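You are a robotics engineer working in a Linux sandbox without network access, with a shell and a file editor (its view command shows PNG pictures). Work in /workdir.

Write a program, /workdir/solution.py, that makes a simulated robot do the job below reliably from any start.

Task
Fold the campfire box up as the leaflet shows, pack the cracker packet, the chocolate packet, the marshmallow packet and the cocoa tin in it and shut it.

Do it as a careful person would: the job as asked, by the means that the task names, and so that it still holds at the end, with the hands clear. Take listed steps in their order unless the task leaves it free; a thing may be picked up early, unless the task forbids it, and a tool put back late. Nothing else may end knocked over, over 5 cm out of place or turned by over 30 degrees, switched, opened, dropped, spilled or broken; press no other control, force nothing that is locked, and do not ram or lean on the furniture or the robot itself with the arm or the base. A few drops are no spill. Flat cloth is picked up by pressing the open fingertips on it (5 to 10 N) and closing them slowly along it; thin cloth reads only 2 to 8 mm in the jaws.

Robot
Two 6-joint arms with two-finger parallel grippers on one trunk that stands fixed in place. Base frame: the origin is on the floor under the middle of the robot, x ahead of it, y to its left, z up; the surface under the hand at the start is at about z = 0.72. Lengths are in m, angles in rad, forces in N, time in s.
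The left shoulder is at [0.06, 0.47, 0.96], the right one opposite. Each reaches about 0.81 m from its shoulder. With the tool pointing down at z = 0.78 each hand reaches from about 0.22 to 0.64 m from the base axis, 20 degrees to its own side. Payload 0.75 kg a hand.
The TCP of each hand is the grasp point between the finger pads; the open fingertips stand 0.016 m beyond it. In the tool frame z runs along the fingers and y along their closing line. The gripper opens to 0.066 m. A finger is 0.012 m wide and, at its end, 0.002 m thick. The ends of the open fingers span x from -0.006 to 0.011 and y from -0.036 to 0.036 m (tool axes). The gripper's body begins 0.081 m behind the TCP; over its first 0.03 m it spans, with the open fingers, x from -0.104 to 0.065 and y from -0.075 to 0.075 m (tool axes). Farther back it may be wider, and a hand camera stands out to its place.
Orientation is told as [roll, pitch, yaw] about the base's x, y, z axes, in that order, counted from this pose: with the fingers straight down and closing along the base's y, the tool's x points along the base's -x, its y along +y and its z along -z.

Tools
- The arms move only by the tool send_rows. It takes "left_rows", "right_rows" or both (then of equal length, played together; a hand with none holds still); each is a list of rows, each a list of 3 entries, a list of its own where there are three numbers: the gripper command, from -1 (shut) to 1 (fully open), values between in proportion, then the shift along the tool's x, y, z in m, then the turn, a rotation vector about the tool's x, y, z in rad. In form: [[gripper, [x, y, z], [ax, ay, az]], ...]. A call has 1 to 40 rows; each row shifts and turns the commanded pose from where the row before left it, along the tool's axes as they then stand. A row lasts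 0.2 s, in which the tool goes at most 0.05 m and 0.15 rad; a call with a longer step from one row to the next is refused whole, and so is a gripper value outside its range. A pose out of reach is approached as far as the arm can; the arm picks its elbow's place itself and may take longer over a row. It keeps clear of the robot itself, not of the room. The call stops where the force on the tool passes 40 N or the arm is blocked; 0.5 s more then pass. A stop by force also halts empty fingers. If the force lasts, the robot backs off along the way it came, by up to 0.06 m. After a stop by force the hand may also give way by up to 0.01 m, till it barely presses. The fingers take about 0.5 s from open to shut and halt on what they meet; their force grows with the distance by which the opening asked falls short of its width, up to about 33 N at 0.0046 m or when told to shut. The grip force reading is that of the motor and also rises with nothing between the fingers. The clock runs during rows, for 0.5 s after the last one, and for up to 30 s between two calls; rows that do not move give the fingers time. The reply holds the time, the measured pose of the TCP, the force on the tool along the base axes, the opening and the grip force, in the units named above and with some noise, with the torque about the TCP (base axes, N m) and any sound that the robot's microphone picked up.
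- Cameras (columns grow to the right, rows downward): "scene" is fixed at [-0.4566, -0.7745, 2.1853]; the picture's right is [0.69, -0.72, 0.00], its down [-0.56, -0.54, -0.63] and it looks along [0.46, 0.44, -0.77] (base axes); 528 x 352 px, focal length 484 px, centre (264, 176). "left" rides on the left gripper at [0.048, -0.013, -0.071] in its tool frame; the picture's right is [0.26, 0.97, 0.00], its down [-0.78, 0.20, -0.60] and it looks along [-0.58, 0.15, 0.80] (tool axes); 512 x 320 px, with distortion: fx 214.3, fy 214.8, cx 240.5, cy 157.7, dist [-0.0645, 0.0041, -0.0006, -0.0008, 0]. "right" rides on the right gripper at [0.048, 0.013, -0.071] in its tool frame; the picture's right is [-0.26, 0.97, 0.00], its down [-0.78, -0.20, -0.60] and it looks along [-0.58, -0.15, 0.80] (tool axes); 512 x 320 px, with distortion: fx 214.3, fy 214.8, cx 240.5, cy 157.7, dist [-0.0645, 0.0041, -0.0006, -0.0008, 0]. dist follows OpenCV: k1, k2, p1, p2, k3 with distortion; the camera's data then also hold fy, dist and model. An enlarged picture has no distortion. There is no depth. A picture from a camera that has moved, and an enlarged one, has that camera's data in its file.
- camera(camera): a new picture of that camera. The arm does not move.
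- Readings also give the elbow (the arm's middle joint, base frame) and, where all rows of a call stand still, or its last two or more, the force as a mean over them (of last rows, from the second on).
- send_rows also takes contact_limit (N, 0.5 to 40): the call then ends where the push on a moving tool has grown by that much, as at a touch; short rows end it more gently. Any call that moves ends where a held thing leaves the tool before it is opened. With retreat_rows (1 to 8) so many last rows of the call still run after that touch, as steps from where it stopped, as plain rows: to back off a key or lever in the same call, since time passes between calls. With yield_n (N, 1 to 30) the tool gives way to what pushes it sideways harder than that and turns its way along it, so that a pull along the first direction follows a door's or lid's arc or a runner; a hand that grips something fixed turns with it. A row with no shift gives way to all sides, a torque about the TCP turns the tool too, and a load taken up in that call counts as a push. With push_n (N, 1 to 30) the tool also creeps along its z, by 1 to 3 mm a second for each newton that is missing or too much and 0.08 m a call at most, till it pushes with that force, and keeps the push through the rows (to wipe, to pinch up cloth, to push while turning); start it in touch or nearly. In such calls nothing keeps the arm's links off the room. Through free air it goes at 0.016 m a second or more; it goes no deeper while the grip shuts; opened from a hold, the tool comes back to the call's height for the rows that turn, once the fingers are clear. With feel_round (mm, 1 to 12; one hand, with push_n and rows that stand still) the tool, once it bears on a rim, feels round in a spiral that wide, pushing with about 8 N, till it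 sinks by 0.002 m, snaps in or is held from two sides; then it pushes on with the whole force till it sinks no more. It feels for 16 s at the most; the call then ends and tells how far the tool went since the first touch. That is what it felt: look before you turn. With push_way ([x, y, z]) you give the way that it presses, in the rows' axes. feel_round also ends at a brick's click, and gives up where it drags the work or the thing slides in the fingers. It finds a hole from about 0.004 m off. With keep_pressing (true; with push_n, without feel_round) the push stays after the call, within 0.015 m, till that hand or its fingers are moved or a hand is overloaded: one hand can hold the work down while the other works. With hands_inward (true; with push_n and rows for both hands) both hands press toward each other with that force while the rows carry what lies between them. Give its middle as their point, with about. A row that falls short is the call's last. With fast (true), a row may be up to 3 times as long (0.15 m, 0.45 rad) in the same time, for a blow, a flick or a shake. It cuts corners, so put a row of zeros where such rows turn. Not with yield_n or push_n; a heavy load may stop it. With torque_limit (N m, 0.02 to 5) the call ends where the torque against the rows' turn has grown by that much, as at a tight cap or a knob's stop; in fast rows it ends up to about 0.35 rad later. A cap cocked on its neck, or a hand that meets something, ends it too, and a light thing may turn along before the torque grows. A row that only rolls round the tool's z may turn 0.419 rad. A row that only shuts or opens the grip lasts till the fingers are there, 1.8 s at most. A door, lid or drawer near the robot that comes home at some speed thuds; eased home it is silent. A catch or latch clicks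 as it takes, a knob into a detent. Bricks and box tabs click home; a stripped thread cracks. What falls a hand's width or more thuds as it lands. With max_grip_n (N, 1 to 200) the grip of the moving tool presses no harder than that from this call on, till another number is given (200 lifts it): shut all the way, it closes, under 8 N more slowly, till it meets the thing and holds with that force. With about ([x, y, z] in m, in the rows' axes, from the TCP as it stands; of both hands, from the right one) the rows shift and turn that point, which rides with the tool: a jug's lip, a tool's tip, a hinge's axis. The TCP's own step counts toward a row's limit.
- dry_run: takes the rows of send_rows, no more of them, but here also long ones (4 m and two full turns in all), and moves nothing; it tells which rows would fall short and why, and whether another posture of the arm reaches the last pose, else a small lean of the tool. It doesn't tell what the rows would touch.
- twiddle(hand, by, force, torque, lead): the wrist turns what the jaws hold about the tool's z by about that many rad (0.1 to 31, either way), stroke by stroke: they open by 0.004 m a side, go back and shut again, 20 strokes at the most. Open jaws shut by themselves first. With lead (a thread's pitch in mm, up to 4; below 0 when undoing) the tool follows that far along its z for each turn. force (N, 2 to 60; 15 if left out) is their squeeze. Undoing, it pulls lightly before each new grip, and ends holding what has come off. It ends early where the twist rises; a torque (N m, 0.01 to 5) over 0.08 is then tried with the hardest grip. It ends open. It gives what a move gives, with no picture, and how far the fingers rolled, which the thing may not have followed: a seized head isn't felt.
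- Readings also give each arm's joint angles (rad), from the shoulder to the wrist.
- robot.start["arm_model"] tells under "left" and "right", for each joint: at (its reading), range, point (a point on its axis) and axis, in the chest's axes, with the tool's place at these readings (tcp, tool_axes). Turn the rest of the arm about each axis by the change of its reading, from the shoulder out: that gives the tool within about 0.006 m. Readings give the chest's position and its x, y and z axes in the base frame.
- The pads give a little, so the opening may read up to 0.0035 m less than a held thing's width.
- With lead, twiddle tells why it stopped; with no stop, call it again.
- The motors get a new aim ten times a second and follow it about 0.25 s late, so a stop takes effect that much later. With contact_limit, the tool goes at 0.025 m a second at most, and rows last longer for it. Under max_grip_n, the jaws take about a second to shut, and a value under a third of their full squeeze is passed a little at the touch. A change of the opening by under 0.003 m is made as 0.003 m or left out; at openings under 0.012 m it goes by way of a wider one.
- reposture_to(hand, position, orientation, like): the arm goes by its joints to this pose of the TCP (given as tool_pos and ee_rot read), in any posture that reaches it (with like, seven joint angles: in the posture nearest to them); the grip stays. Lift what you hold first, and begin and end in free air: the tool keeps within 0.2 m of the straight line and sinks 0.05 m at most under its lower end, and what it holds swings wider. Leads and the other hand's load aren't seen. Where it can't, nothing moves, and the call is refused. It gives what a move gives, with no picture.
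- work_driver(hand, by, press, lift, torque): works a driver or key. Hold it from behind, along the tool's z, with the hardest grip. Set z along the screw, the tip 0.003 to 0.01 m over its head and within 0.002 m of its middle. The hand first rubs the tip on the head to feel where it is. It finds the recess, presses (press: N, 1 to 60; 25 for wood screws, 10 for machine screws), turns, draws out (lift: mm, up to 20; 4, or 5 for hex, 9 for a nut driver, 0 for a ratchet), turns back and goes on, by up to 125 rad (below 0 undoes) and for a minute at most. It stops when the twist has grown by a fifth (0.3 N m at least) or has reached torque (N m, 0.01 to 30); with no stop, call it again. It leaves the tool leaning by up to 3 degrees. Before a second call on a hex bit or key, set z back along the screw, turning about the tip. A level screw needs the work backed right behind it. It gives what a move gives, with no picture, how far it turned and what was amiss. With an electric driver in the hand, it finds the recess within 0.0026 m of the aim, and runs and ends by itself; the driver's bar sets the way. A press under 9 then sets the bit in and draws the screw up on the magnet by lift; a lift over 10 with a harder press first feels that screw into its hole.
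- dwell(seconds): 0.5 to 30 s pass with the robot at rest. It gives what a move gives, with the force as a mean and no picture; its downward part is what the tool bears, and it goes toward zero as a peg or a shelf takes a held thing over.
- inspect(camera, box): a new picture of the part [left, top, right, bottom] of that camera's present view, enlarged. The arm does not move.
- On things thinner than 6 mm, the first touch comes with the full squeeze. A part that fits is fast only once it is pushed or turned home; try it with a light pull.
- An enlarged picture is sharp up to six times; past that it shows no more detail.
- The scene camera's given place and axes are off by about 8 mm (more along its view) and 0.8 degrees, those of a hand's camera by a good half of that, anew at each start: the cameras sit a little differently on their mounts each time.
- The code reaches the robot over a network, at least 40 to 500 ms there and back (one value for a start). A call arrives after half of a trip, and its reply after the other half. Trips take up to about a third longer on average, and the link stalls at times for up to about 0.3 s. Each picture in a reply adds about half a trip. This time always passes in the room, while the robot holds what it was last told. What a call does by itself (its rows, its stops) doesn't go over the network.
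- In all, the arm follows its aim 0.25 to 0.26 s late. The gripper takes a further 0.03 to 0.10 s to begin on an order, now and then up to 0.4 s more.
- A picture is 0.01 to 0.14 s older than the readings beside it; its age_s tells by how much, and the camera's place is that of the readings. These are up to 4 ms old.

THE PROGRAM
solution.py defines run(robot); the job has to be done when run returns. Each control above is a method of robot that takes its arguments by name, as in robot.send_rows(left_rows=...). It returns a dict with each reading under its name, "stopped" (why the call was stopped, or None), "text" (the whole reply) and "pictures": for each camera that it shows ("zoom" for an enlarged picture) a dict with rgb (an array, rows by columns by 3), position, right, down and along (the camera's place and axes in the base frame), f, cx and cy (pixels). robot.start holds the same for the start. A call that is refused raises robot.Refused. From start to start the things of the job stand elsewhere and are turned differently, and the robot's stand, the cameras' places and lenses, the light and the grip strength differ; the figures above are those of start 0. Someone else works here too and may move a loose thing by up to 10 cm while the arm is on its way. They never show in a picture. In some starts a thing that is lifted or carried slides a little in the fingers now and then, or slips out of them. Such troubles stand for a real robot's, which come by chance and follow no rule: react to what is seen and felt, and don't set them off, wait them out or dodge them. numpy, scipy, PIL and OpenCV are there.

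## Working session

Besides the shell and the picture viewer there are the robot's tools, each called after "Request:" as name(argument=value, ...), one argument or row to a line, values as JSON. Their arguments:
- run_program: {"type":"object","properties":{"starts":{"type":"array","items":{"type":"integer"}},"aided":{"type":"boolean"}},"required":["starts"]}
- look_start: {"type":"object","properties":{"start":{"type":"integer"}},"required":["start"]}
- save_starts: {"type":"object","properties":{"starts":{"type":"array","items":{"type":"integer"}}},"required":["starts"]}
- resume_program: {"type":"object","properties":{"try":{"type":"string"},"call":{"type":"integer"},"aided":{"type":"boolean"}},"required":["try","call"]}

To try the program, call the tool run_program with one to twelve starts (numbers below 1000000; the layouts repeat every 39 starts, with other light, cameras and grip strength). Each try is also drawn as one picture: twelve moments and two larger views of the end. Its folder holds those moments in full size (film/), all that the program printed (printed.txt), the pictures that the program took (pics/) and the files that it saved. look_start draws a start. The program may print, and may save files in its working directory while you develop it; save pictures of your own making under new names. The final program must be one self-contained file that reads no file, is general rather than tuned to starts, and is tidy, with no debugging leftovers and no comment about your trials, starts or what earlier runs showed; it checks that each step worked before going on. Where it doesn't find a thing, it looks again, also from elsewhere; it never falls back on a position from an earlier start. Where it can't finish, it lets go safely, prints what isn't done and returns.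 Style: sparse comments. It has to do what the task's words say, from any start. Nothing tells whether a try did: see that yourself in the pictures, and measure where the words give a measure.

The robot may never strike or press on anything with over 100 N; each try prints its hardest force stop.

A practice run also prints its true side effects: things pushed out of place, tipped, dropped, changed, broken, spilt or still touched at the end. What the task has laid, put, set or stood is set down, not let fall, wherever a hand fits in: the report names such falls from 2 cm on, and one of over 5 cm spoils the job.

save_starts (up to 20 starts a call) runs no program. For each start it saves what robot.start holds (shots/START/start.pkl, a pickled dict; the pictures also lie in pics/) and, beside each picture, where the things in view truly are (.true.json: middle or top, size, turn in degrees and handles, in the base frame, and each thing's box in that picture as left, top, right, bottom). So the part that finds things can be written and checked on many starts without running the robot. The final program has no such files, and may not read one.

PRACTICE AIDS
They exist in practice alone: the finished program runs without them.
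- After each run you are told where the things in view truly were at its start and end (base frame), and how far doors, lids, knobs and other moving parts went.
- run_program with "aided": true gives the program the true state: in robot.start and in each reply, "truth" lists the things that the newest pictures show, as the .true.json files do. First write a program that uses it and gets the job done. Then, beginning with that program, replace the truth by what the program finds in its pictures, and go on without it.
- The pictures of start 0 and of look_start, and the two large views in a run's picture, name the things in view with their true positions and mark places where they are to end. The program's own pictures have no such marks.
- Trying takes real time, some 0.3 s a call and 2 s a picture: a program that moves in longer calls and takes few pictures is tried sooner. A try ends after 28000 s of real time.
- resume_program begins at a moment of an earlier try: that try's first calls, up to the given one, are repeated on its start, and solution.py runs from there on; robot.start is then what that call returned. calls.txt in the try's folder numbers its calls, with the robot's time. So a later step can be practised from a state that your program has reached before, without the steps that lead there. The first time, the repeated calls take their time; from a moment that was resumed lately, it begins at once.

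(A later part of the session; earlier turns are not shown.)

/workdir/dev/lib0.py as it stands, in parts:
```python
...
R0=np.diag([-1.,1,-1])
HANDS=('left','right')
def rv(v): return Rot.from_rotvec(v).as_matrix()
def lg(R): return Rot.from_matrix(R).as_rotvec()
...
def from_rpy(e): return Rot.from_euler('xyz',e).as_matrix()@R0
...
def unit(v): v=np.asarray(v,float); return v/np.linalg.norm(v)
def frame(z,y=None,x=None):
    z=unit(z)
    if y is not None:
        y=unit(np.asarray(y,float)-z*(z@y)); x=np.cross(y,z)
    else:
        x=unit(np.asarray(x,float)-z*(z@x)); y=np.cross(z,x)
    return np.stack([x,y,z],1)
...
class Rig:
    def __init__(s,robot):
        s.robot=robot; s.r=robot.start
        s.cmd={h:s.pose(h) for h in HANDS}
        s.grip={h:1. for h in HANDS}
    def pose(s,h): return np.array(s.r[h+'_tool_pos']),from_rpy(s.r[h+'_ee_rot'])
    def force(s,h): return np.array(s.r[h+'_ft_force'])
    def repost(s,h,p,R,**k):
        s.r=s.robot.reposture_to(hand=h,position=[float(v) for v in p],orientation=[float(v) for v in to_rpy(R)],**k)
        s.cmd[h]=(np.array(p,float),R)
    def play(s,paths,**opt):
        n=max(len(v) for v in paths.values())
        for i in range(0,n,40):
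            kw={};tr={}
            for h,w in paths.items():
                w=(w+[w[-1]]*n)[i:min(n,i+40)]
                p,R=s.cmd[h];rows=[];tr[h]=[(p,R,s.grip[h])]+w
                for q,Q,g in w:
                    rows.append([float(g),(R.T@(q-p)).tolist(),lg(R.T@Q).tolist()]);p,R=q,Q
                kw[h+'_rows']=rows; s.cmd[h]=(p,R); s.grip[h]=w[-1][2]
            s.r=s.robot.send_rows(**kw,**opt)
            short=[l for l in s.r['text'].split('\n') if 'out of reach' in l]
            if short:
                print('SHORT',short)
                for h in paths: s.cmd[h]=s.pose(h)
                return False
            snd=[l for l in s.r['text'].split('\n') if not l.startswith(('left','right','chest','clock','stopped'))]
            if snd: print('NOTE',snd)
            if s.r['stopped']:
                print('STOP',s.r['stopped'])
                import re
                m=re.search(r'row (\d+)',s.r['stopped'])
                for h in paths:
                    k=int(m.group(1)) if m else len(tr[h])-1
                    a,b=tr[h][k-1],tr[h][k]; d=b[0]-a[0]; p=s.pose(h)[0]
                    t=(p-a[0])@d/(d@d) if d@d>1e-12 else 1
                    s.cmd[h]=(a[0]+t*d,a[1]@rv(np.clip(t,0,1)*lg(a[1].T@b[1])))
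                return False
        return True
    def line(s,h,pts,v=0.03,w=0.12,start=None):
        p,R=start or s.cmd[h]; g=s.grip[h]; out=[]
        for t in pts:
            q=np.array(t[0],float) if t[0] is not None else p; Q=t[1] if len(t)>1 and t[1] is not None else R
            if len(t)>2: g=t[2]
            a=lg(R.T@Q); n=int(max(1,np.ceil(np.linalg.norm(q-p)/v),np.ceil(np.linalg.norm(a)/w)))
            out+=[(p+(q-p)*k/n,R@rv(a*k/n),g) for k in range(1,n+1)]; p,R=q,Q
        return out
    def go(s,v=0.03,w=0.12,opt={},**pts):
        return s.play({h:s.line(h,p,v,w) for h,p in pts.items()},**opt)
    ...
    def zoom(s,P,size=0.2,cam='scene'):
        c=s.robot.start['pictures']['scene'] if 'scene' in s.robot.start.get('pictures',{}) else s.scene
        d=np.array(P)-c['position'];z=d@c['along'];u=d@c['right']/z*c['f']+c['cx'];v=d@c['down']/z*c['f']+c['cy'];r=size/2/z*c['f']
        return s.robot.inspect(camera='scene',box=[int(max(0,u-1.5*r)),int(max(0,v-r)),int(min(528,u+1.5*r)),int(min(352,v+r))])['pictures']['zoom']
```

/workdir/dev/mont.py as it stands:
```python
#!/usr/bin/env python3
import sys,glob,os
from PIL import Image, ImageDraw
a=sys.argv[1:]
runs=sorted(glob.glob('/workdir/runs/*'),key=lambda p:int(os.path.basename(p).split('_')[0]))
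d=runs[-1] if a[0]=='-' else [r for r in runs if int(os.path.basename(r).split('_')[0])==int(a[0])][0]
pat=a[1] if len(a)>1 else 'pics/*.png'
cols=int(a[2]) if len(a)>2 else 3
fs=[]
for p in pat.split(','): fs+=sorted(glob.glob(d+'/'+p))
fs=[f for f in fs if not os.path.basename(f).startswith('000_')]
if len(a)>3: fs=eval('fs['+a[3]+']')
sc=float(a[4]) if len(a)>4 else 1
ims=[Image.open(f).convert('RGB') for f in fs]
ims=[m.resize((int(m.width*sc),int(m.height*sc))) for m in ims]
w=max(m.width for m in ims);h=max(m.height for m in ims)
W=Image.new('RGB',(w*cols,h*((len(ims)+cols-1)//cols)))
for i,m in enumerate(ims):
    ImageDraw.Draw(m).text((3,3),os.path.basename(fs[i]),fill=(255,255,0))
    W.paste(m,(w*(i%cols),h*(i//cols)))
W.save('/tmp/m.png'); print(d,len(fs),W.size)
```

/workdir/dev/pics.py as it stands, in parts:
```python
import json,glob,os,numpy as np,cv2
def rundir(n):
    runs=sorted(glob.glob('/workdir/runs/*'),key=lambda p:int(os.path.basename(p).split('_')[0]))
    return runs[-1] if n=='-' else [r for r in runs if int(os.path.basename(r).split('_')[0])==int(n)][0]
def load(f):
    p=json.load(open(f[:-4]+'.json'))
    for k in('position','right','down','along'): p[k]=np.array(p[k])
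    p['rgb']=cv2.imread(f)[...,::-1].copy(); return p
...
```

View /tmp/m.png

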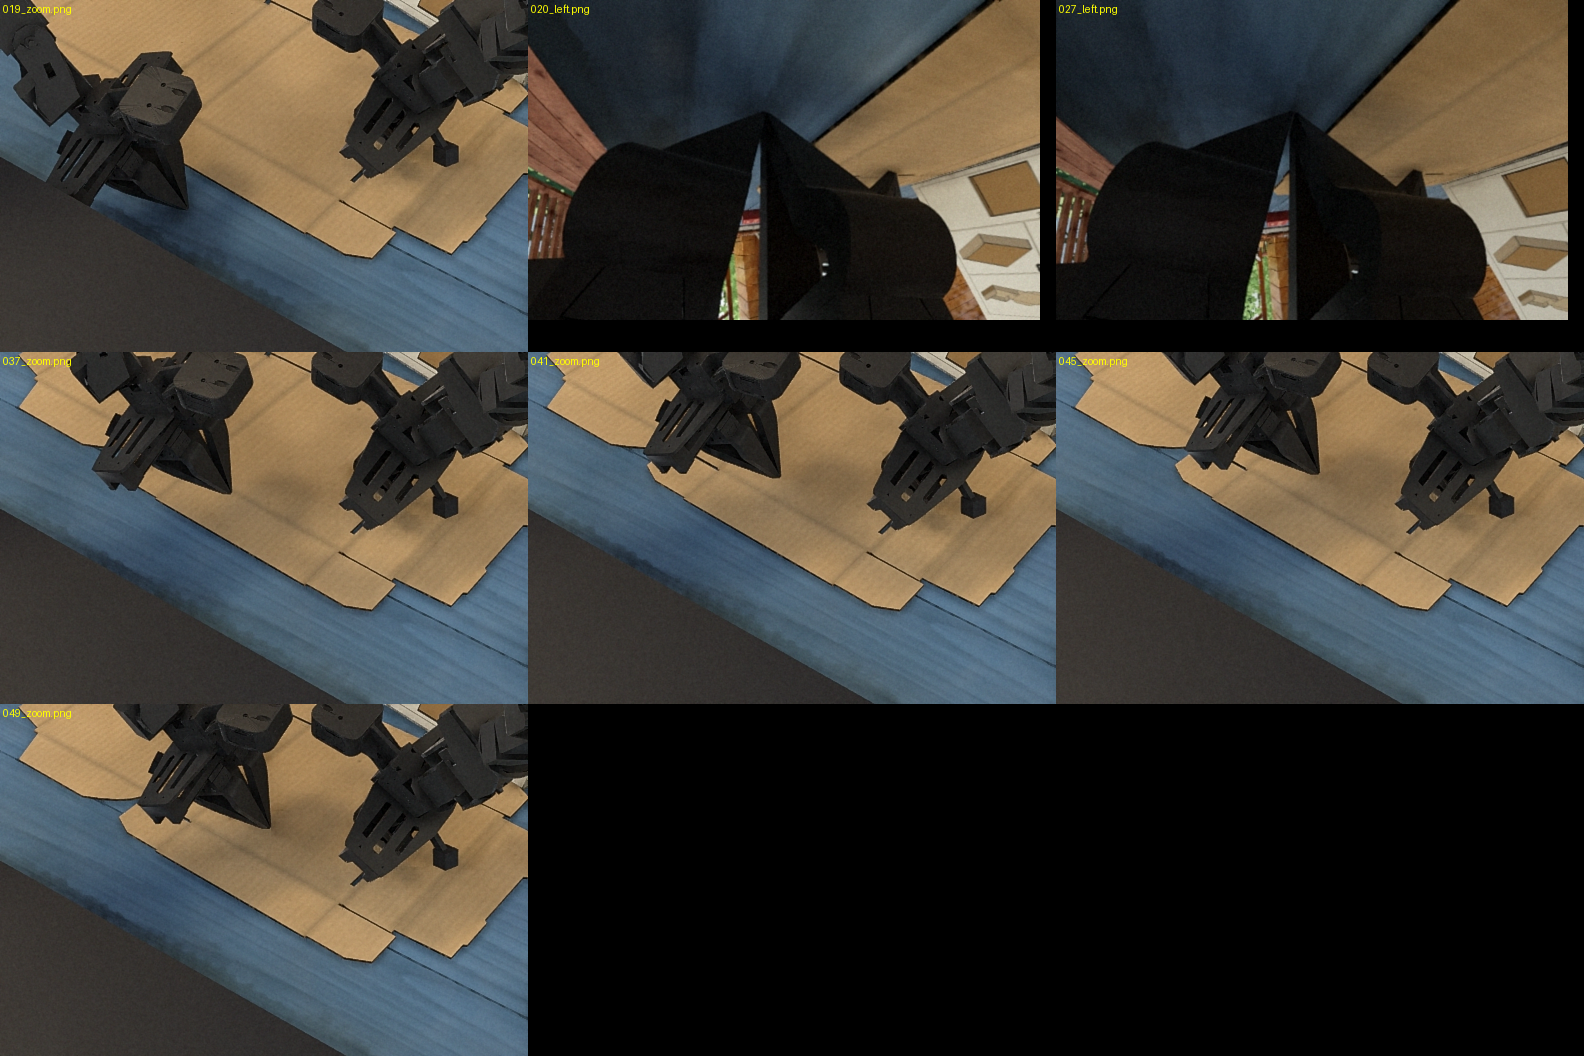

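```bash
cd /workdir
python3 - <<'E'
s=open('dev/lib0.py').read()
s=s.replace("('left','right','chest','clock','stopped')","('left','right','chest','clock','stop')")
s=s.replace("""        s.grip={h:1. for h in HANDS}
""","""        s.grip={h:1. for h in HANDS}; s.log=[]
    def rec(s,tag='',pic=None):
        s.log.append(dict(tag=tag,cmd=dict(s.cmd),r={k:v for k,v in s.r.items() if k!='pictures'},pic=pic))
    def save(s):
        import pickle; pickle.dump(dict(start=s.robot.start,log=s.log),open('log.pkl','wb'))
""")
s+='''
class Kin:
    def __init__(s,model,chest):
        k=[0,1,3,4,5,6]
        s.at=np.array(model['at'])[k]; s.range=np.array(model['range'])[k]
        s.pt=np.array(model['point'])[k]+chest; s.ax=np.array([unit(model['axis'][i]) for i in k])
        s.tcp=np.array(model['tcp'])+chest
        u,_,vt=np.linalg.svd(np.array(model['tool_axes']).T); s.R=u@vt
    def chain(s,q):
        R=np.eye(3);t=np.zeros(3);P=[];A=[]
        for i in range(6):
            p=R@s.pt[i]+t;a=R@s.ax[i];P.append(p);A.append(a)
            M=rv(a*(q[i]-s.at[i]));R=M@R;t=M@(t-p)+p
        return R@s.tcp+t,R@s.R,np.array(P),np.array(A)
    def fk(s,q): return s.chain(q)[:2]
    def jac(s,q):
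        p,R,P,A=s.chain(q); return np.vstack([np.cross(A,p-P).T,A.T])
    def ik(s,p,R,q):
        q=np.array(q,float)
        for _ in range(60):
            a,Q,P,A=s.chain(q); e=np.r_[p-a,lg(R@Q.T)*0.2]
            if np.linalg.norm(e)<1e-5: break
            J=np.vstack([np.cross(A,a-P).T,A.T*0.2])
            d=J.T@np.linalg.solve(J@J.T+1e-5*np.eye(6),e)
            q=q+d*min(1,0.4/np.abs(d).max())
        return q,np.linalg.norm(e)
def joints(r,h): return np.array(r[h+'_joint angles'])[[0,1,3,4,5,6]]
'''
open('dev/lib0.py','w').write(s)
E
cat > solution.py <<'E'
import sys; sys.path.insert(0,'/workdir/dev')
from lib0 import *
def run(robot):
    g=Rig(robot); rng=np.random.default_rng(1)
    for h,o,sg in (('left','right',1),('right','left',-1)):
        g.repost(o,[0.35,-0.4*sg,1.0],R0)
        for i in range(12):
            P=np.array([rng.uniform(0.32,0.46),sg*rng.uniform(0.02,0.2),rng.uniform(0.83,0.92)])
            z=[rng.uniform(-0.3,0.4),-sg*rng.uniform(0.0,0.7),-1]
            a=rng.uniform(-0.3,1.9)*sg
            R=frame(z,x=[-np.cos(a),np.sin(a),0])
            try:
                if i==0: g.repost(h,P,R)
                elif not g.go(**{h:[(P,R)]}): g.repost(h,P,R)
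            except robot.Refused as e: print(e); continue
            g.rec(h+' arrive')
            for k in range(2):
                d=unit(rng.normal(size=3))*0.02
                g.play({h:g.line(h,[(g.cmd[h][0]+d,)],v=0.01)+[(g.cmd[h][0]+d,R,1)]*3}); g.rec(h+' small')
            g.rec(h+' pic',robot.camera(camera=h)['pictures'][h])
        g.r=robot.dwell(seconds=5); g.rec(h+' dwell')
        g.r=robot.dwell(seconds=5); g.rec(h+' dwell')
        g.r=robot.dwell(seconds=20); g.rec(h+' dwell')
    g.save()
E
```

```text
(no output)
```

Request:
run_program(
  starts=[13,2],
  aided=true,
)

```text
start 13: the program ran to its end; ended at 214 s after 104 calls; force stops 0; side effects: none; picture: runs/011_start13/film.png
truly, at the start (base frame, m): campfire box middle [0.466, 0.004, 0.721], turned -3.0 degrees; cracker packet middle [0.642, -0.325, 0.734], turned 53.0 degrees; campfire box inside top [0.466, 0.006, 0.723], turned -3.0 degrees; chocolate packet middle [0.383, -0.306, 0.729], turned -78.0 degrees; marshmallow packet middle [0.656, 0.338, 0.734], turned -101.0 degrees; cocoa tin middle [0.354, 0.445, 0.734], turned -46.0 degrees; campfire box left front ear middle [0.344, -0.102, 0.721], turned to -0.0 degrees (shut 90.0, open 0.0); campfire box inner wall middle [0.457, -0.164, 0.721], turned to -0.0 degrees (shut 90.0, open 0.0); campfire box wall top middle [0.459, -0.136, 0.721], turned to -0.0 degrees (shut 90.0, open 0.0); campfire box front wall middle [0.46, -0.107, 0.721], turned to -0.0 degrees (shut 90.0, open 0.0); campfire box left back ear middle [0.356, 0.122, 0.721], turned to 0.0 degrees (shut 90.0, open 0.0); campfire box left side middle [0.35, 0.01, 0.721], turned to 0.0 degrees (shut 90.0, open 0.0); campfire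 box left lid wing middle [0.372, 0.231, 0.721], turned to 0.0 degrees (shut 90.0, open 0.0); campfire box right front ear middle [0.577, -0.114, 0.721], turned to -0.0 degrees (shut 90.0, open 0.0); campfire box back wall middle [0.472, 0.116, 0.721], turned to -0.0 degrees (shut 90.0, open 0.0); campfire box lid middle [0.478, 0.222, 0.721], turned to 0.0 degrees (shut 90.0, open 0.0)
truly, at the end (base frame, m): campfire box middle [0.466, 0.004, 0.721], turned -3.0 degrees; cracker packet middle [0.642, -0.325, 0.734], turned 53.0 degrees; campfire box inside top [0.466, 0.006, 0.723], turned -3.0 degrees; chocolate packet middle [0.383, -0.306, 0.729], turned -78.0 degrees; marshmallow packet middle [0.656, 0.338, 0.734], turned -101.0 degrees; cocoa tin middle [0.354, 0.445, 0.734], turned -46.0 degrees; campfire box left front ear middle [0.344, -0.102, 0.721], turned to -0.0 degrees (shut 90.0, open 0.0); campfire box wall top middle [0.459, -0.136, 0.721], turned to -0.0 degrees (shut 90.0, open 0.0); campfire box front wall middle [0.46, -0.107, 0.721], turned to -0.0 degrees (shut 90.0, open 0.0); campfire box inner wall middle [0.457, -0.164, 0.721], turned to -0.0 degrees (shut 90.0, open 0.0); campfire box left side middle [0.35, 0.01, 0.721], turned to 0.0 degrees (shut 90.0, open 0.0); campfire box right front ear middle [0.577, -0.114, 0.721], turned to -0.0 degrees (shut 90.0, open 0.0); campfire box left back ear middle [0.356, 0.122, 0.721], turned to 0.0 degrees (shut 90.0, open 0.0); campfire box right side middle [0.583, -0.002, 0.721], turned to 0.0 degrees (shut 90.0, open 0.0); campfire box back wall middle [0.472, 0.116, 0.721], turned to -0.0 degrees (shut 90.0, open 0.0); campfire box lid flap middle [0.484, 0.324, 0.721], turned to 0.0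 degrees (shut 90.0, open 0.0)
truly, parts that move: campfire box left front ear turns from 90 (shut) to 0 (open) degrees: -0 at the start, -0 to -0 on the way, -0 at the end; campfire box inner wall turns from 90 (shut) to 0 (open) degrees: -0 at the start, -0 to -0 on the way, -0 at the end; campfire box wall top turns from 90 (shut) to 0 (open) degrees: -0 at the start, -0 to -0 on the way, -0 at the end; campfire box front wall turns from 90 (shut) to 0 (open) degrees: -0 at the start, -0 to -0 on the way, -0 at the end; campfire box left back ear turns from 90 (shut) to 0 (open) degrees: 0 at the start, 0 to 0 on the way, 0 at the end; campfire box left side turns from 90 (shut) to 0 (open) degrees: 0 at the start, 0 to 0 on the way, 0 at the end; campfire box left lid wing turns from 90 (shut) to 0 (open) degrees: 0 at the start, 0 to 0 on the way, 0 at the end; campfire box right front ear turns from 90 (shut) to 0 (open) degrees: -0 at the start, -0 to -0 on the way, -0 at the end

start 2: the program ran to its end; ended at 209 s after 104 calls; force stops 0; side effects: none; picture: runs/011_start2/film.png
truly, at the start (base frame, m): campfire box middle [0.41, -0.009, 0.721], turned -7.0 degrees; cracker packet middle [0.58, -0.298, 0.734], turned 128.0 degrees; campfire box inside top [0.411, -0.008, 0.723], turned -7.0 degrees; chocolate packet middle [0.45, -0.364, 0.729], turned -122.0 degrees; marshmallow packet middle [0.596, 0.399, 0.734], turned -98.0 degrees; cocoa tin middle [0.402, 0.413, 0.734], turned 51.0 degrees; campfire box lid flap middle [0.448, 0.309, 0.721], turned to 0.0 degrees (shut 90.0, open 0.0); campfire box lid middle [0.436, 0.207, 0.721], turned to 0.0 degrees (shut 90.0, open 0.0); campfire box left lid wing middle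 [0.331, 0.223, 0.721], turned to 0.0 degrees (shut 90.0, open 0.0); campfire box left front ear middle [0.282, -0.107, 0.721], turned to -0.0 degrees (shut 90.0, open 0.0); campfire box right lid wing middle [0.542, 0.198, 0.721], turned to 0.0 degrees (shut 90.0, open 0.0); campfire box wall top middle [0.394, -0.149, 0.721], turned to -0.0 degrees (shut 90.0, open 0.0); campfire box front wall middle [0.398, -0.12, 0.721], turned to -0.0 degrees (shut 90.0, open 0.0); campfire box inner wall middle [0.391, -0.176, 0.721], turned to -0.0 degrees (shut 90.0, open 0.0); campfire box back wall middle [0.423, 0.102, 0.721], turned to -0.0 degrees (shut 90.0, open 0.0); campfire box left side middle [0.295, 0.004, 0.721], turned to 0.0 degrees (shut 90.0, open 0.0)
truly, at the end (base frame, m): campfire box middle [0.41, -0.009, 0.721], turned -7.0 degrees; cracker packet middle [0.58, -0.298, 0.734], turned 128.0 degrees; campfire box inside top [0.411, -0.008, 0.723], turned -7.0 degrees; chocolate packet middle [0.45, -0.364, 0.729], turned -122.0 degrees; marshmallow packet middle [0.596, 0.399, 0.734], turned -98.0 degrees; campfire box wall top middle [0.394, -0.149, 0.721], turned to -0.0 degrees (shut 90.0, open 0.0); campfire box front wall middle [0.398, -0.12, 0.721], turned to -0.0 degrees (shut 90.0, open 0.0); campfire box inner wall middle [0.391, -0.176, 0.721], turned to -0.0 degrees (shut 90.0, open 0.0); campfire box left front ear middle [0.282, -0.107, 0.721], turned to -0.0 degrees (shut 90.0, open 0.0); campfire box right front ear middle [0.513, -0.135, 0.721], turned to -0.0 degrees (shut 90.0, open 0.0); campfire box left side middle [0.295, 0.004, 0.721], turned to 0.0 degrees (shut 90.0, open 0.0); campfire box right side middle [0.526, -0.023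, 0.721], turned to 0.0 degrees (shut 90.0, open 0.0); campfire box back wall middle [0.423, 0.102, 0.721], turned to -0.0 degrees (shut 90.0, open 0.0); campfire box left back ear middle [0.308, 0.115, 0.721], turned to 0.0 degrees (shut 90.0, open 0.0); campfire box lid flap middle [0.448, 0.309, 0.721], turned to 0.0 degrees (shut 90.0, open 0.0); campfire box right back ear middle [0.539, 0.088, 0.721], turned to 0.0 degrees (shut 90.0, open 0.0)
truly, parts that move: campfire box lid flap turns from 90 (shut) to 0 (open) degrees: 0 at the start, 0 to 0 on the way, 0 at the end; campfire box lid turns from 90 (shut) to 0 (open) degrees: 0 at the start, 0 to 0 on the way, 0 at the end; campfire box left lid wing turns from 90 (shut) to 0 (open) degrees: 0 at the start, 0 to 0 on the way, 0 at the end; campfire box left front ear turns from 90 (shut) to 0 (open) degrees: -0 at the start, -0 to -0 on the way, -0 at the end; campfire box right lid wing turns from 90 (shut) to 0 (open) degrees: 0 at the start, 0 to 0 on the way, 0 at the end; campfire box wall top turns from 90 (shut) to 0 (open) degrees: -0 at the start, -0 to -0 on the way, -0 at the end; campfire box front wall turns from 90 (shut) to 0 (open) degrees: -0 at the start, -0 to -0 on the way, -0 at the end; campfire box inner wall turns from 90 (shut) to 0 (open) degrees: -0 at the start, -0 to -0 on the way, -0 at the end
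```

```bash
cd /workdir; ls -l --time-style=full-iso runs/01[12]*/{solution.py,log.pkl}; cat > /tmp/a.py <<'E'
import sys,pickle; sys.path.insert(0,'/workdir/dev')
from pics import *; from lib0 import *
np.set_printoptions(precision=3,suppress=True,linewidth=200)
for n in (11,12):
  L=pickle.load(open(rundir(n)+'/log.pkl','rb'))
  for h in HANDS:
    K=Kin(L['start']['arm_model'][h],np.array(L['start']['chest position']))
    DQ=[];TAU=[];FE=[];Q=[]
    for e in L['log']:
        if not e['tag'].startswith(h) or e['tag'].endswith('pic'): continue
        r=e['r'];q=joints(r,h);p,R=K.fk(q)
        FE.append(np.r_[(p-r[h+'_tool_pos'])*1000,lg(R@from_rpy(r[h+'_ee_rot']).T)*57.3])
        qc,err=K.ik(*e['cmd'][h],q)
        w=np.r_[r.get(h+'_mean force',r[h+'_ft_force']),r[h+'_torque']]
        DQ.append(qc-q);TAU.append(-K.jac(q).T@w);Q.append(q)
        if n==11 and h=='left' and (len(DQ)<10 or 'dwell' in e['tag']): print(e['tag'],q,(qc-q)*1000,TAU[-1])
    DQ=np.array(DQ);TAU=np.array(TAU)
    print(n,h,'fk err',np.std(FE,0),np.mean(FE,0))
    print(' dq mean',DQ.mean(0)*1000,'std',DQ.std(0)*1000,'max',DQ.max(0)*1000,'min',DQ.min(0)*1000)
    for j in range(6):
        c=np.polyfit(DQ[:,j],TAU[:,j],1); print('  j',j,'kp',c,'res',np.std(np.polyval(c,DQ[:,j])-TAU[:,j]).round(3),'tau std',TAU[:,j].std().round(3))
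E
python3 /tmp/a.py
```

```text
-rw-r--r-- 1 agent agent 13764576 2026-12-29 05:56:42.281482919 +0000 runs/011_start13/log.pkl
-rw-r--r-- 1 agent agent     1147 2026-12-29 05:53:43.292384446 +0000 runs/011_start13/solution.py
-rw-r--r-- 1 agent agent 13767357 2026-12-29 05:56:39.437482799 +0000 runs/011_start2/log.pkl
-rw-r--r-- 1 agent agent     1147 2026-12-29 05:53:42.555857989 +0000 runs/011_start2/solution.py
left arrive [ 0.738  0.278  2.051 -0.178  0.44   0.253] [ -4.3    -5.242   3.088  -4.449 -12.89   -7.889] [ 0.027  1.165  1.086 -0.058  0.196 -0.087]
left small [ 0.733  0.234  2.121 -0.18   0.433  0.241] [ -4.188 -26.354  -1.615   1.82   -6.71   -4.262] [-0.238 -0.679  1.678 -0.07   0.859 -0.052]
left small [ 0.712  0.211  2.089 -0.143  0.485  0.187] [ -3.457 -26.722 -12.35    3.137   4.175  -7.9  ] [-0.244 -1.893 -1.036 -0.019  0.015  0.053]
left arrive [0.761 0.382 1.772 0.066 0.927 0.141] [  1.771  -6.166 -10.939   3.485   2.332  -3.11 ] [-0.304 -0.473 -2.304  0.024 -1.199  0.043]
left small [0.801 0.382 1.798 0.066 0.922 0.175] [  4.856 -31.327   3.637   0.201 -10.503   6.938] [ 0.122 -0.381  2.089 -0.01   1.332 -0.013]
left small [0.787 0.326 1.841 0.066 0.929 0.161] [ -2.316 -33.843   6.2     1.564  -3.391  -0.278] [ 0.018 -0.458  2.069 -0.048  1.684 -0.017]
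left arrive [ 0.625  0.637  1.264  0.155  1.283 -1.246] [ -4.08   -6.588 -15.553   2.606   4.324  -8.781] [-0.359 -0.68  -2.551  0.016 -1.646 -0.   ]
left small [ 0.599  0.635  1.328  0.155  1.243 -1.281] [ -5.666 -31.355   0.974   4.42   -4.649  -9.687] [ 0.25   0.146  2.39  -0.076  1.697  0.002]
left small [ 0.571  0.588  1.4    0.155  1.229 -1.311] [ -5.669 -35.702  -1.692   4.374  -4.264 -10.043] [ 0.144 -0.172  2.549 -0.096  1.891 -0.013]
left dwell [ 0.592  0.323  1.862  0.346  0.616 -1.426] [ -5.093 -27.825  -8.272   0.708   4.586  -2.3  ] [ 0.174 -0.622  1.677 -0.084  1.003  0.019]
left dwell [ 0.592  0.321  1.862  0.346  0.616 -1.426] [ -5.093 -25.825  -8.272   0.708   4.586  -2.3  ] [ 0.046 -0.615  1.213 -0.003  0.775  0.072]
left dwell [ 0.59   0.316  1.864  0.347  0.614 -1.428] [ -3.093 -20.825 -10.273  -0.292   6.586  -0.3  ] [ 0.041 -0.545  0.646 -0.041  0.487  0.007]
11 left fk err [0.306 0.249 0.312 0.054 0.054 0.057] [ 0.084 -0.193 -0.13   0.006 -0.002 -0.002]
 dq mean [ -2.111 -21.441  -7.56    3.847   0.987  -3.75 ] std [ 2.846 12.273  9.467  4.377  7.362  4.809] max [ 4.856  3.395  6.2   13.385 22.211  6.938] min [ -6.652 -37.929 -34.619  -7.951 -12.89  -11.546]
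  j 0 kp [56.065  0.172] res 0.5 tau std 0.525
  j 1 kp [11.957 -0.152] res 0.707 tau std 0.722
  j 2 kp [132.008   1.557] res 1.477 tau std 1.934
  j 3 kp [ 6.915 -0.043] res 0.09 tau std 0.095
  j 4 kp [-47.013   0.456] res 1.448 tau std 1.489
  j 5 kp [1.125 0.008] res 0.038 tau std 0.038
11 right fk err [0.275 0.281 0.325 0.056 0.062 0.055] [ 0.078 -0.137 -0.031  0.004  0.006  0.001]
 dq mean [ -1.052 -16.775  -9.695   0.961   3.322   0.18 ] std [ 2.834 12.091  8.364  5.498  5.677  5.903] max [ 4.783  0.288  1.72  10.205 13.129 18.613] min [ -5.18  -36.156 -27.365 -16.736  -9.299  -8.927]
  j 0 kp [45.583  0.07 ] res 0.374 tau std 0.396
  j 1 kp [ 4.522 -0.241] res 0.586 tau std 0.588
  j 2 kp [213.886   2.532] res 1.052 tau std 2.075
  j 3 kp [ 2.084 -0.018] res 0.113 tau std 0.114
  j 4 kp [-68.571   0.551] res 1.258 tau std 1.317
  j 5 kp [1.722 0.011] res 0.045 tau std 0.046Traceback (most recent call last):
  File "/tmp/a.py", line 5, in <module>
    L=pickle.load(open(rundir(n)+'/log.pkl','rb'))
                       ~~~~~~^^^
  File "/workdir/dev/pics.py", line 4, in rundir
    return runs[-1] if n=='-' else [r for r in runs if int(os.path.basename(r).split('_')[0])==int(n)][0]
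                                   ~~~~~~~~~~~~~~~~~~~~~~~~~~~~~~~~~~~~~~~~~~~~~~~~~~~~~~~~~~~~~~~~~~~^^^
IndexError: list index out of range
```

```bash
cd /workdir; python3 - <<'E'
s=open('dev/pics.py').read()
s=s.replace("def rundir(n):\n","def rundir(n):\n    if '_' in str(n): return '/workdir/runs/%03d_start%s'%(int(n.split('_')[0]),n.split('_')[1])\n")
open('dev/pics.py','w').write(s)
s=open('dev/mont.py').read()
s=s.replace("d=runs[-1] if","d='/workdir/runs/%03d_start%s'%(int(a[0].split('_')[0]),a[0].split('_')[1]) if '_' in a[0] else runs[-1] if")
open('dev/mont.py','w').write(s)
E
cat > /tmp/a.py <<'E'
import sys,pickle; sys.path.insert(0,'/workdir/dev')
from pics import *; from lib0 import *
np.set_printoptions(precision=3,suppress=True,linewidth=200)
for n in ('11_13','11_2'):
  L=pickle.load(open(rundir(n)+'/log.pkl','rb'))
  for h in HANDS:
    K=Kin(L['start']['arm_model'][h],np.array(L['start']['chest position']))
    D=[]
    for e in L['log']:
        if not e['tag'].startswith(h) or e['tag'].endswith('pic'): continue
        r=e['r'];q=joints(r,h);p,R,P,A=K.chain(q)
        qc,err=K.ik(*e['cmd'][h],q)
        w=np.r_[r.get(h+'_mean force',r[h+'_ft_force']),r[h+'_torque']]
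        # gravity lever of hand and of the wrist point
        g1=np.cross(A,p-0.12*R[:,2]-P)[:,2]; g2=np.cross(A,P[4]-P)[:,2]*(np.arange(6)<3); g3=np.cross(A,P[2]-P)[:,2]*(np.arange(6)<2)
        D.append((q,qc-q,w,K.jac(q),g1,g2,g3))
    for name in ('full','pinv3','first3'):
        X=[];Y=[]
        for q,dq,w,J,g1,g2,g3 in D:
            M=-np.linalg.inv(J.T)[:3] if name=='full' else -np.linalg.pinv(J[:3].T) if name=='pinv3' else -np.c_[np.linalg.inv(J[:3,:3].T),np.zeros((3,3))]
            X.append(np.c_[M*dq,M@g1,M@g2,M@g3]);Y.append(w[:3])
        X=np.vstack(X);Y=np.concatenate(Y);c=np.linalg.lstsq(X,Y,rcond=None)[0]
        print(n,h,name,c,'res',np.std(X@c-Y).round(2),Y.std().round(2))
    X=[];Y=[]
    for q,dq,w,J,g1,g2,g3 in D:
        M=-np.linalg.inv(J.T)[3:]
        X.append(np.c_[M*dq,M@g1,M@g2,M@g3]);Y.append(w[3:])
    X=np.vstack(X);Y=np.concatenate(Y);c=np.linalg.lstsq(X,Y,rcond=None)[0]
    print(n,h,'torque',c,'res',np.std(X@c-Y).round(2),Y.std().round(2))
E
python3 /tmp/a.py
```

```text
11_13 left full [   85.869   107.849     9.156    53.775   -51.117   -48.923 -2348.132  2347.319    -6.285] res 2.71 5.13
11_13 left pinv3 [   70.036   120.516   280.726   217.952   108.462 14054.139     5.056   -16.402    14.965] res 3.08 5.13
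11_13 left first3 [ 17.308 104.242  54.277  -0.      0.      0.      2.534  -7.005  -0.153] res 3.11 5.13
11_13 left torque [  -0.876    8.812  -11.954   -2.61    20.652    0.394 1424.263 -856.193   -0.874] res 0.1 0.13
11_13 right full [   25.194   121.55     69.199     3.432     1.287    -3.563 -2236.667  2233.686    -1.066] res 1.41 4.61
11_13 right pinv3 [    80.18      93.994    277.684     49.313    149.213 -13532.565     -5.883     -5.698     20.791] res 2.33 4.61
11_13 right first3 [ 45.004  84.717 127.402  -0.      0.      0.     -4.31   -1.929   9.169] res 2.3 4.61
11_13 right torque [ -5.847   6.521  -4.8     0.145  13.406   0.232  66.56  -40.37   -0.704] res 0.07 0.09
11_2 left full [    34.608     97.776     81.026    -15.967    -22.56      -5.719  11827.545 -11829.774     -0.922] res 1.47 5.67
11_2 left pinv3 [    81.401     99.599    369.859     98.369    150.422 264232.979    -15.171      5.084     15.882] res 2.76 5.67
11_2 left first3 [ 31.258  83.929 167.647  -0.      0.      0.    -12.108   6.783   6.398] res 2.47 5.67
11_2 left torque [  -9.308    0.466    1.295    4.926    4.606   -0.8   -906.765  544.824   -0.131] res 0.08 0.09
11_2 right full [   18.858   122.096    77.175     6.732     3.937    -4.732  1819.141 -1822.308    -0.665] res 1.16 4.71
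11_2 right pinv3 [   42.887   102.448   289.156    47.762   161.486 -5861.807     0.646   -12.507    19.783] res 2.22 4.71
11_2 right first3 [ 22.779  87.368 137.697   0.      0.      0.      0.469  -7.258   9.613] res 2.18 4.71
11_2 right torque [ 6.615  2.554  3.57   0.909 11.691 -0.885 15.406 -9.364  0.684] res 0.07 0.09
```

```bash
cd /workdir; python3 -c "import matplotlib; print(matplotlib.__version__)"; cat > dev/plot.py <<'E'
import numpy as np,cv2
COL=[(200,0,0),(0,150,0),(0,0,220),(200,120,0),(150,0,150),(0,150,150),(90,90,90),(0,0,0)]
def scatter(series,title='',w=420,h=300,line=False):
    im=np.full((h,w,3),255,'u1'); X=np.concatenate([s[0] for s in series]);Y=np.concatenate([s[1] for s in series])
    x0,x1,y0,y1=X.min(),X.max()+1e-9,Y.min(),Y.max()+1e-9
    f=lambda x,y:(int(40+(x-x0)/(x1-x0)*(w-50)),int(h-20-(y-y0)/(y1-y0)*(h-40)))
    for t in np.linspace(0,1,5):
        x=x0+t*(x1-x0);y=y0+t*(y1-y0)
        cv2.putText(im,'%.3g'%x,(f(x,y0)[0]-12,h-4),0,0.35,(0,0,0));cv2.putText(im,'%.3g'%y,(0,f(x0,y)[1]+3),0,0.35,(0,0,0))
    cv2.line(im,f(x0,0),f(x1,0),(200,200,200));cv2.line(im,f(0,y0),f(0,y1),(200,200,200))
    for s,c in zip(series,COL*3):
        for x,y in zip(*s): cv2.circle(im,f(x,y),2,c,-1)
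        if line: cv2.polylines(im,[np.array([f(x,y) for x,y in zip(*s)])],False,c)
    cv2.putText(im,title,(45,12),0,0.45,(0,0,0)); return im
def save(ims,cols=3,f='/tmp/m.png'):
    ims=ims+[np.full_like(ims[0],255)]*(-len(ims)%cols)
    cv2.imwrite(f,np.vstack([np.hstack(ims[i:i+cols]) for i in range(0,len(ims),cols)])[...,::-1])
E
cat > /tmp/a.py <<'E'
import sys,pickle; sys.path.insert(0,'/workdir/dev')
from pics import *; from lib0 import *; import plot
S=[]
for n in ('11_13','11_2'):
  L=pickle.load(open(rundir(n)+'/log.pkl','rb'))
  for h in HANDS:
    K=Kin(L['start']['arm_model'][h],np.array(L['start']['chest position']))
    D=[];q0=None
    for e in L['log']:
        if not e['tag'].startswith(h) or e['tag'].endswith(('pic','dwell')): continue
        r=e['r'];q=joints(r,h);p,R,P,A=K.chain(q)
        qc,err=K.ik(*e['cmd'][h],q)
        if q0 is not None and 'small' in e['tag']: D.append(np.r_[qc-q0,qc-q])
        q0=q
    S.append(np.array(D)*1000)
plot.save([plot.scatter([(D[:,j],D[:,6+j]) for D in S],f'j{j} x: cmd-prev meas, y: cmd-meas') for j in range(6)])
E
python3 /tmp/a.py
```

```text
Traceback (most recent call last):
  File "<string>", line 1, in <module>
    import matplotlib; print(matplotlib.__version__)
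    ^^^^^^^^^^^^^^^^^
ModuleNotFoundError: No module named 'matplotlib'
```

View /tmp/m.png

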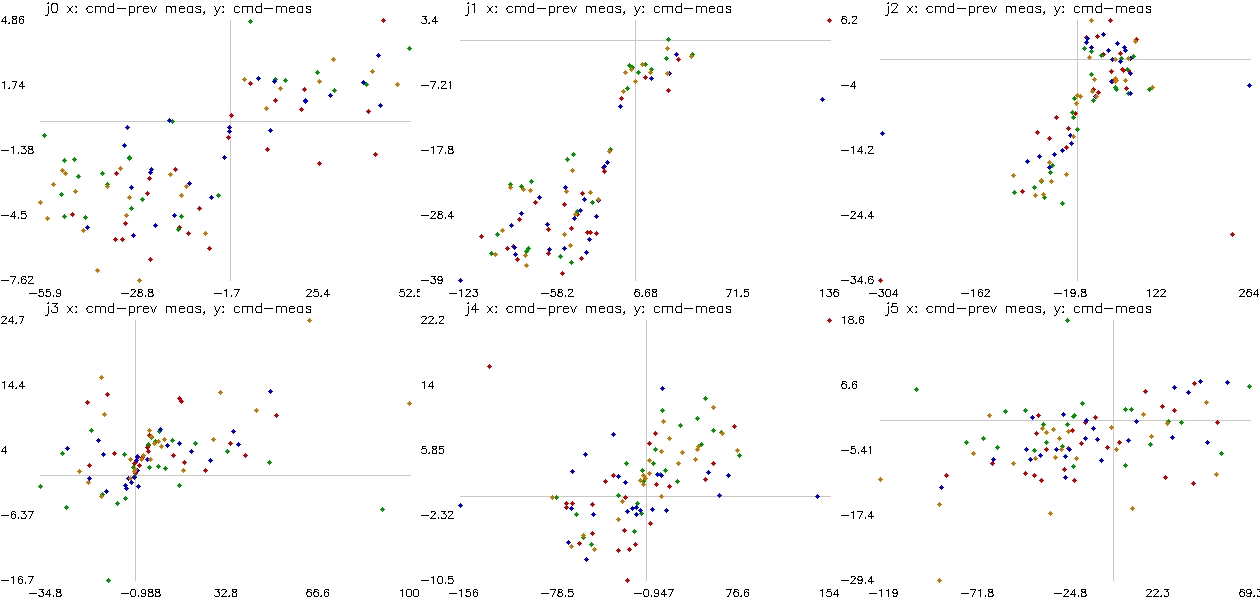

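```bash
cd /workdir; cat > /tmp/a.py <<'E'
import sys,pickle; sys.path.insert(0,'/workdir/dev')
from pics import *; from lib0 import *
np.set_printoptions(precision=3,suppress=True,linewidth=200)
ims=[]
for s in range(39):
    st=pickle.load(open(f'shots/{s}/start.pkl','rb'))
    p=st['pictures']['left'];R=from_rpy(st['left_ee_rot']);c=st['pictures']['scene']
    if s<14 or 0: print(s,R.T@(p['position']-st['left_tool_pos']),R.T@p['along'],p['f'],p['cx'],p['cy'],p['rgb'].shape,p.get('dist',[0])[0],'| scene',c['position'],c['f'],c['rgb'].shape,st['chest position'],st['left_tool_pos'])
    ims.append(cv2.resize(p['rgb'],(256,160)))
ims.append(ims[0]*0)
cv2.imwrite('/tmp/m.png',np.vstack([np.hstack(ims[i:i+5]) for i in range(0,40,5)])[...,::-1])
E
python3 /tmp/a.py
```

```text
0 [ 0.047 -0.012 -0.07 ] [-0.577  0.153  0.802] 214.3 240.5 157.7 (320, 512, 3) -0.0645 | scene [-0.457 -0.774  2.185] 483.6 (352, 528, 3) [0.0, 0.0, 0.9598] [0.3457, 0.0691, 1.0131]
1 [ 0.047 -0.013 -0.071] [-0.578  0.15   0.802] 214.3 240.5 157.7 (320, 512, 3) -0.0645 | scene [-0.069  0.558  1.56 ] 453.3 (352, 528, 3) [0.0002, 0.0001, 0.9599] [0.3617, 0.2076, 1.0228]
2 [ 0.048 -0.014 -0.07 ] [-0.577  0.151  0.803] 214.3 240.5 157.7 (320, 512, 3) -0.0645 | scene [ 0.124 -0.691  1.404] 377.2 (352, 528, 3) [0.0001, 0.0001, 0.9599] [0.4363, 0.2678, 0.9673]
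3 [ 0.048 -0.014 -0.07 ] [-0.577  0.152  0.803] 214.3 240.5 157.7 (320, 512, 3) -0.0645 | scene [-0.169  0.542  1.412] 433.3 (352, 528, 3) [-0.0, -0.0, 0.96] [0.441, 0.2719, 1.0015]
4 [ 0.048 -0.014 -0.071] [-0.577  0.153  0.802] 214.3 240.5 157.7 (320, 512, 3) -0.0645 | scene [0.462 0.958 1.419] 359.8 (352, 528, 3) [-0.0001, 0.0, 0.9598] [0.3602, 0.2114, 1.0062]
5 [ 0.048 -0.012 -0.07 ] [-0.577  0.152  0.803] 214.3 240.5 157.7 (320, 512, 3) -0.0645 | scene [-0.536  0.965  1.915] 483.6 (352, 528, 3) [0.0001, -0.0, 0.9601] [0.3517, 0.0111, 1.0086]
6 [ 0.049 -0.013 -0.07 ] [-0.577  0.152  0.803] 214.3 240.5 157.7 (320, 512, 3) -0.0645 | scene [ 0.15  -0.217  1.78 ] 401.6 (352, 528, 3) [-0.0, -0.0, 0.96] [0.3932, 0.1368, 0.9497]
7 [ 0.048 -0.014 -0.07 ] [-0.577  0.152  0.803] 214.3 240.5 157.7 (320, 512, 3) -0.0645 | scene [0.263 0.765 1.417] 359.0 (352, 528, 3) [-0.0, -0.0001, 0.9598] [0.4083, 0.2234, 1.0149]
8 [ 0.048 -0.014 -0.07 ] [-0.578  0.152  0.802] 214.3 240.5 157.7 (320, 512, 3) -0.0645 | scene [0.384 0.749 1.505] 372.1 (352, 528, 3) [-0.0001, -0.0001, 0.9599] [0.3412, 0.0876, 0.9683]
9 [ 0.048 -0.012 -0.071] [-0.577  0.153  0.802] 214.3 240.5 157.7 (320, 512, 3) -0.0645 | scene [0.221 0.662 1.481] 391.3 (352, 528, 3) [-0.0001, 0.0, 0.9599] [0.3372, 0.1028, 0.9962]
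10 [ 0.047 -0.011 -0.07 ] [-0.577  0.153  0.802] 214.3 240.5 157.7 (320, 512, 3) -0.0645 | scene [0.126 0.718 1.537] 465.6 (352, 528, 3) [0.0, -0.0002, 0.9602] [0.3286, 0.1281, 1.0185]
11 [ 0.049 -0.012 -0.071] [-0.577  0.152  0.803] 214.3 240.5 157.7 (320, 512, 3) -0.0645 | scene [ 0.084 -0.178  1.768] 464.2 (352, 528, 3) [0.0, -0.0001, 0.96] [0.3318, 0.1201, 1.0054]
12 [ 0.049 -0.013 -0.07 ] [-0.576  0.154  0.803] 214.3 240.5 157.7 (320, 512, 3) -0.0645 | scene [0.156 0.768 1.458] 379.4 (352, 528, 3) [0.0, -0.0001, 0.96] [0.4046, 0.2563, 1.0464]
13 [ 0.048 -0.014 -0.07 ] [-0.576  0.153  0.803] 214.3 240.5 157.7 (320, 512, 3) -0.0645 | scene [-0.232 -0.434  1.475] 483.6 (352, 528, 3) [0.0001, -0.0002, 0.9599] [0.3181, 0.1545, 1.0379]
```

View /tmp/m.png

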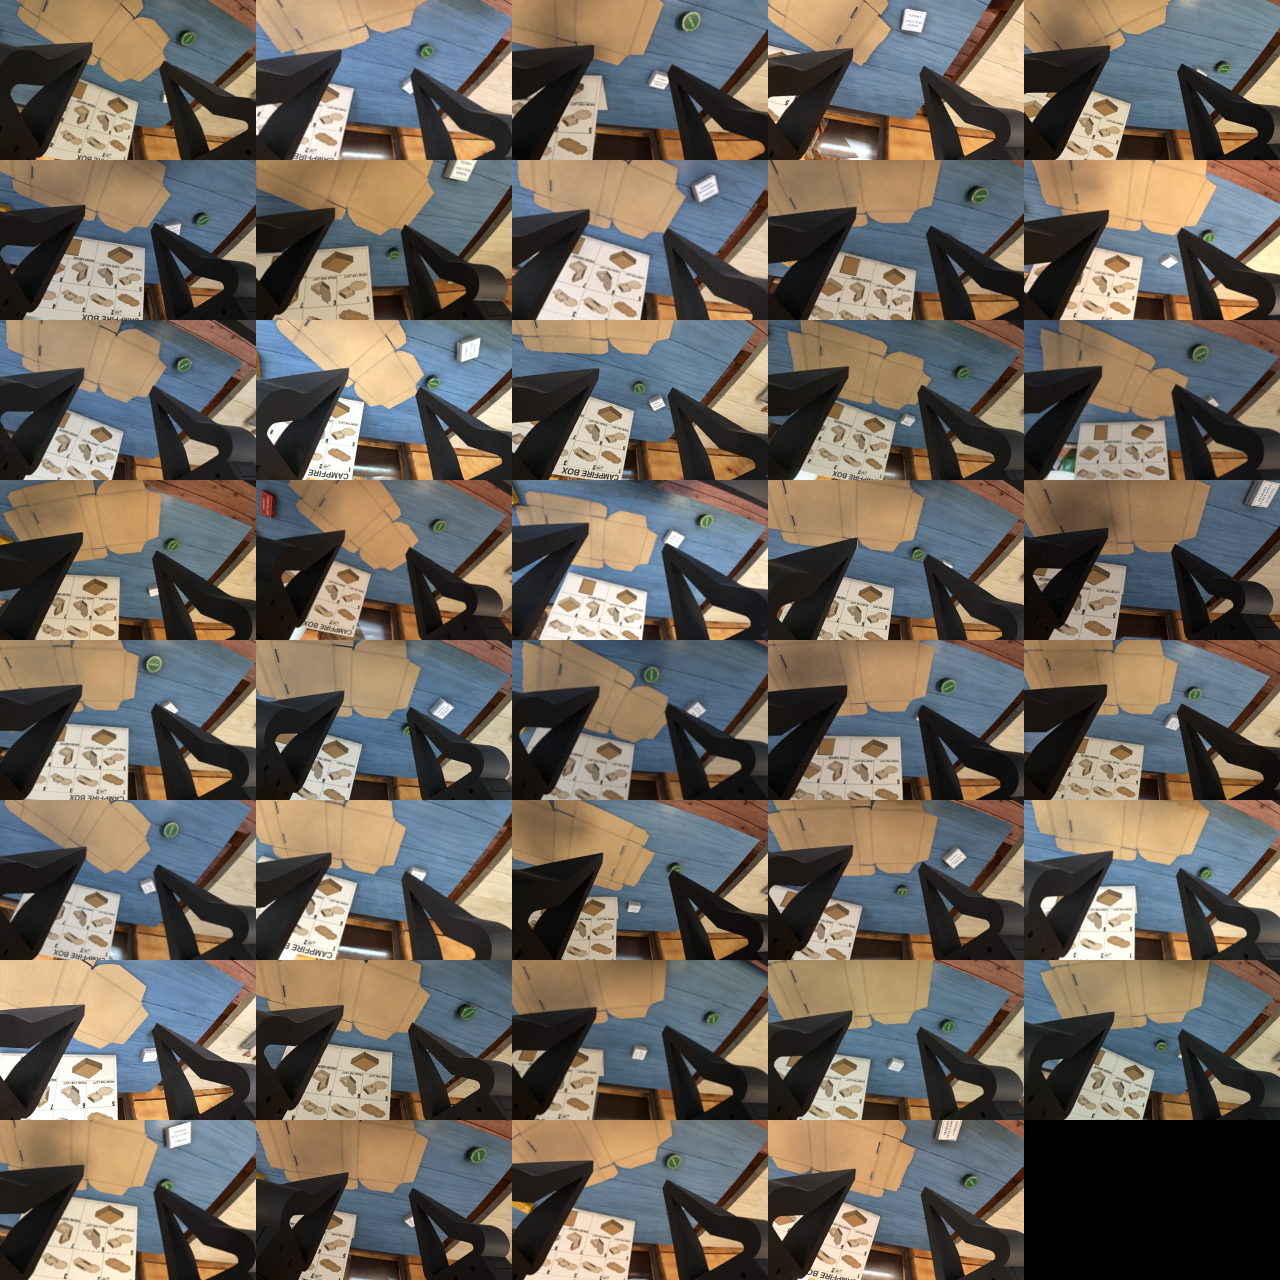

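```bash
cd /workdir; cat > /tmp/a.py <<'E'
import sys,pickle; sys.path.insert(0,'/workdir/dev')
from pics import *; from lib0 import *; import plot
np.set_printoptions(precision=2,suppress=True,linewidth=200)
D=[]
for n in ('11_13','11_2'):
  L=pickle.load(open(rundir(n)+'/log.pkl','rb'))
  for h in HANDS:
    K=Kin(L['start']['arm_model'][h],np.array(L['start']['chest position']))
    q0=None
    for e in L['log']:
        if not e['tag'].startswith(h) or e['tag'].endswith(('pic','dwell')): continue
        r=e['r'];q=joints(r,h);p,R,P,A=K.chain(q)
        qc,err=K.ik(*e['cmd'][h],q)
        g1=-np.cross(A,p-0.12*R[:,2]-P)[:,2]; g3=-np.cross(A,P[2]-P)[:,2]
        if q0 is not None and 'small' in e['tag']: D.append((q-q0,qc-q,g1,g3))
        q0=q
M,DQ,G1,G3=[np.array(x) for x in zip(*D)]
for j in range(6):
    for sg in (1,-1):
        k=M[:,j]*sg>0.004
        X=np.c_[np.ones(k.sum()),G1[k,j]] if j else np.ones((k.sum(),1))
        c=np.linalg.lstsq(X,DQ[k,j]*1000,rcond=None)[0]
        print(j,sg,k.sum(),c,'res',np.std(X@c-DQ[k,j]*1000).round(2),'mean',(DQ[k,j].mean()*1000).round(1),'lever',G1[k,j].mean().round(3),G1[k,j].std().round(3))
E
python3 /tmp/a.py
```

```text
0 1 30 [1.4] res 1.42 mean 1.4 lever 0.0 0.0
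0 -1 55 [-3.54] res 1.67 mean -3.5 lever 0.0 0.0
1 1 21 [ 10.06 -34.52] res 5.99 mean -5.3 lever 0.446 0.069
1 -1 52 [  1.11 -71.45] res 2.32 mean -29.7 lever 0.431 0.062
2 1 65 [  0.86 -12.41] res 5.1 mean -2.4 lever 0.262 0.024
2 -1 25 [  1.81 -71.85] res 4.88 mean -17.3 lever 0.267 0.016
3 1 33 [  4.67 -14.39] res 6.65 mean 4.9 lever -0.015 0.01
3 -1 22 [ 3.52 47.95] res 5.36 mean 3.3 lever -0.005 0.012
4 1 37 [  5.7  -65.37] res 4.53 mean 5.0 lever 0.011 0.017
4 -1 48 [ -0.54 -68.66] res 4.55 mean -0.9 lever 0.006 0.014
5 1 31 [    -1.17 -11761.73] res 5.96 mean -1.1 lever -0.0 0.0
5 -1 62 [   -3.99 80827.  ] res 6.17 mean -4.6 lever -0.0 0.0
```

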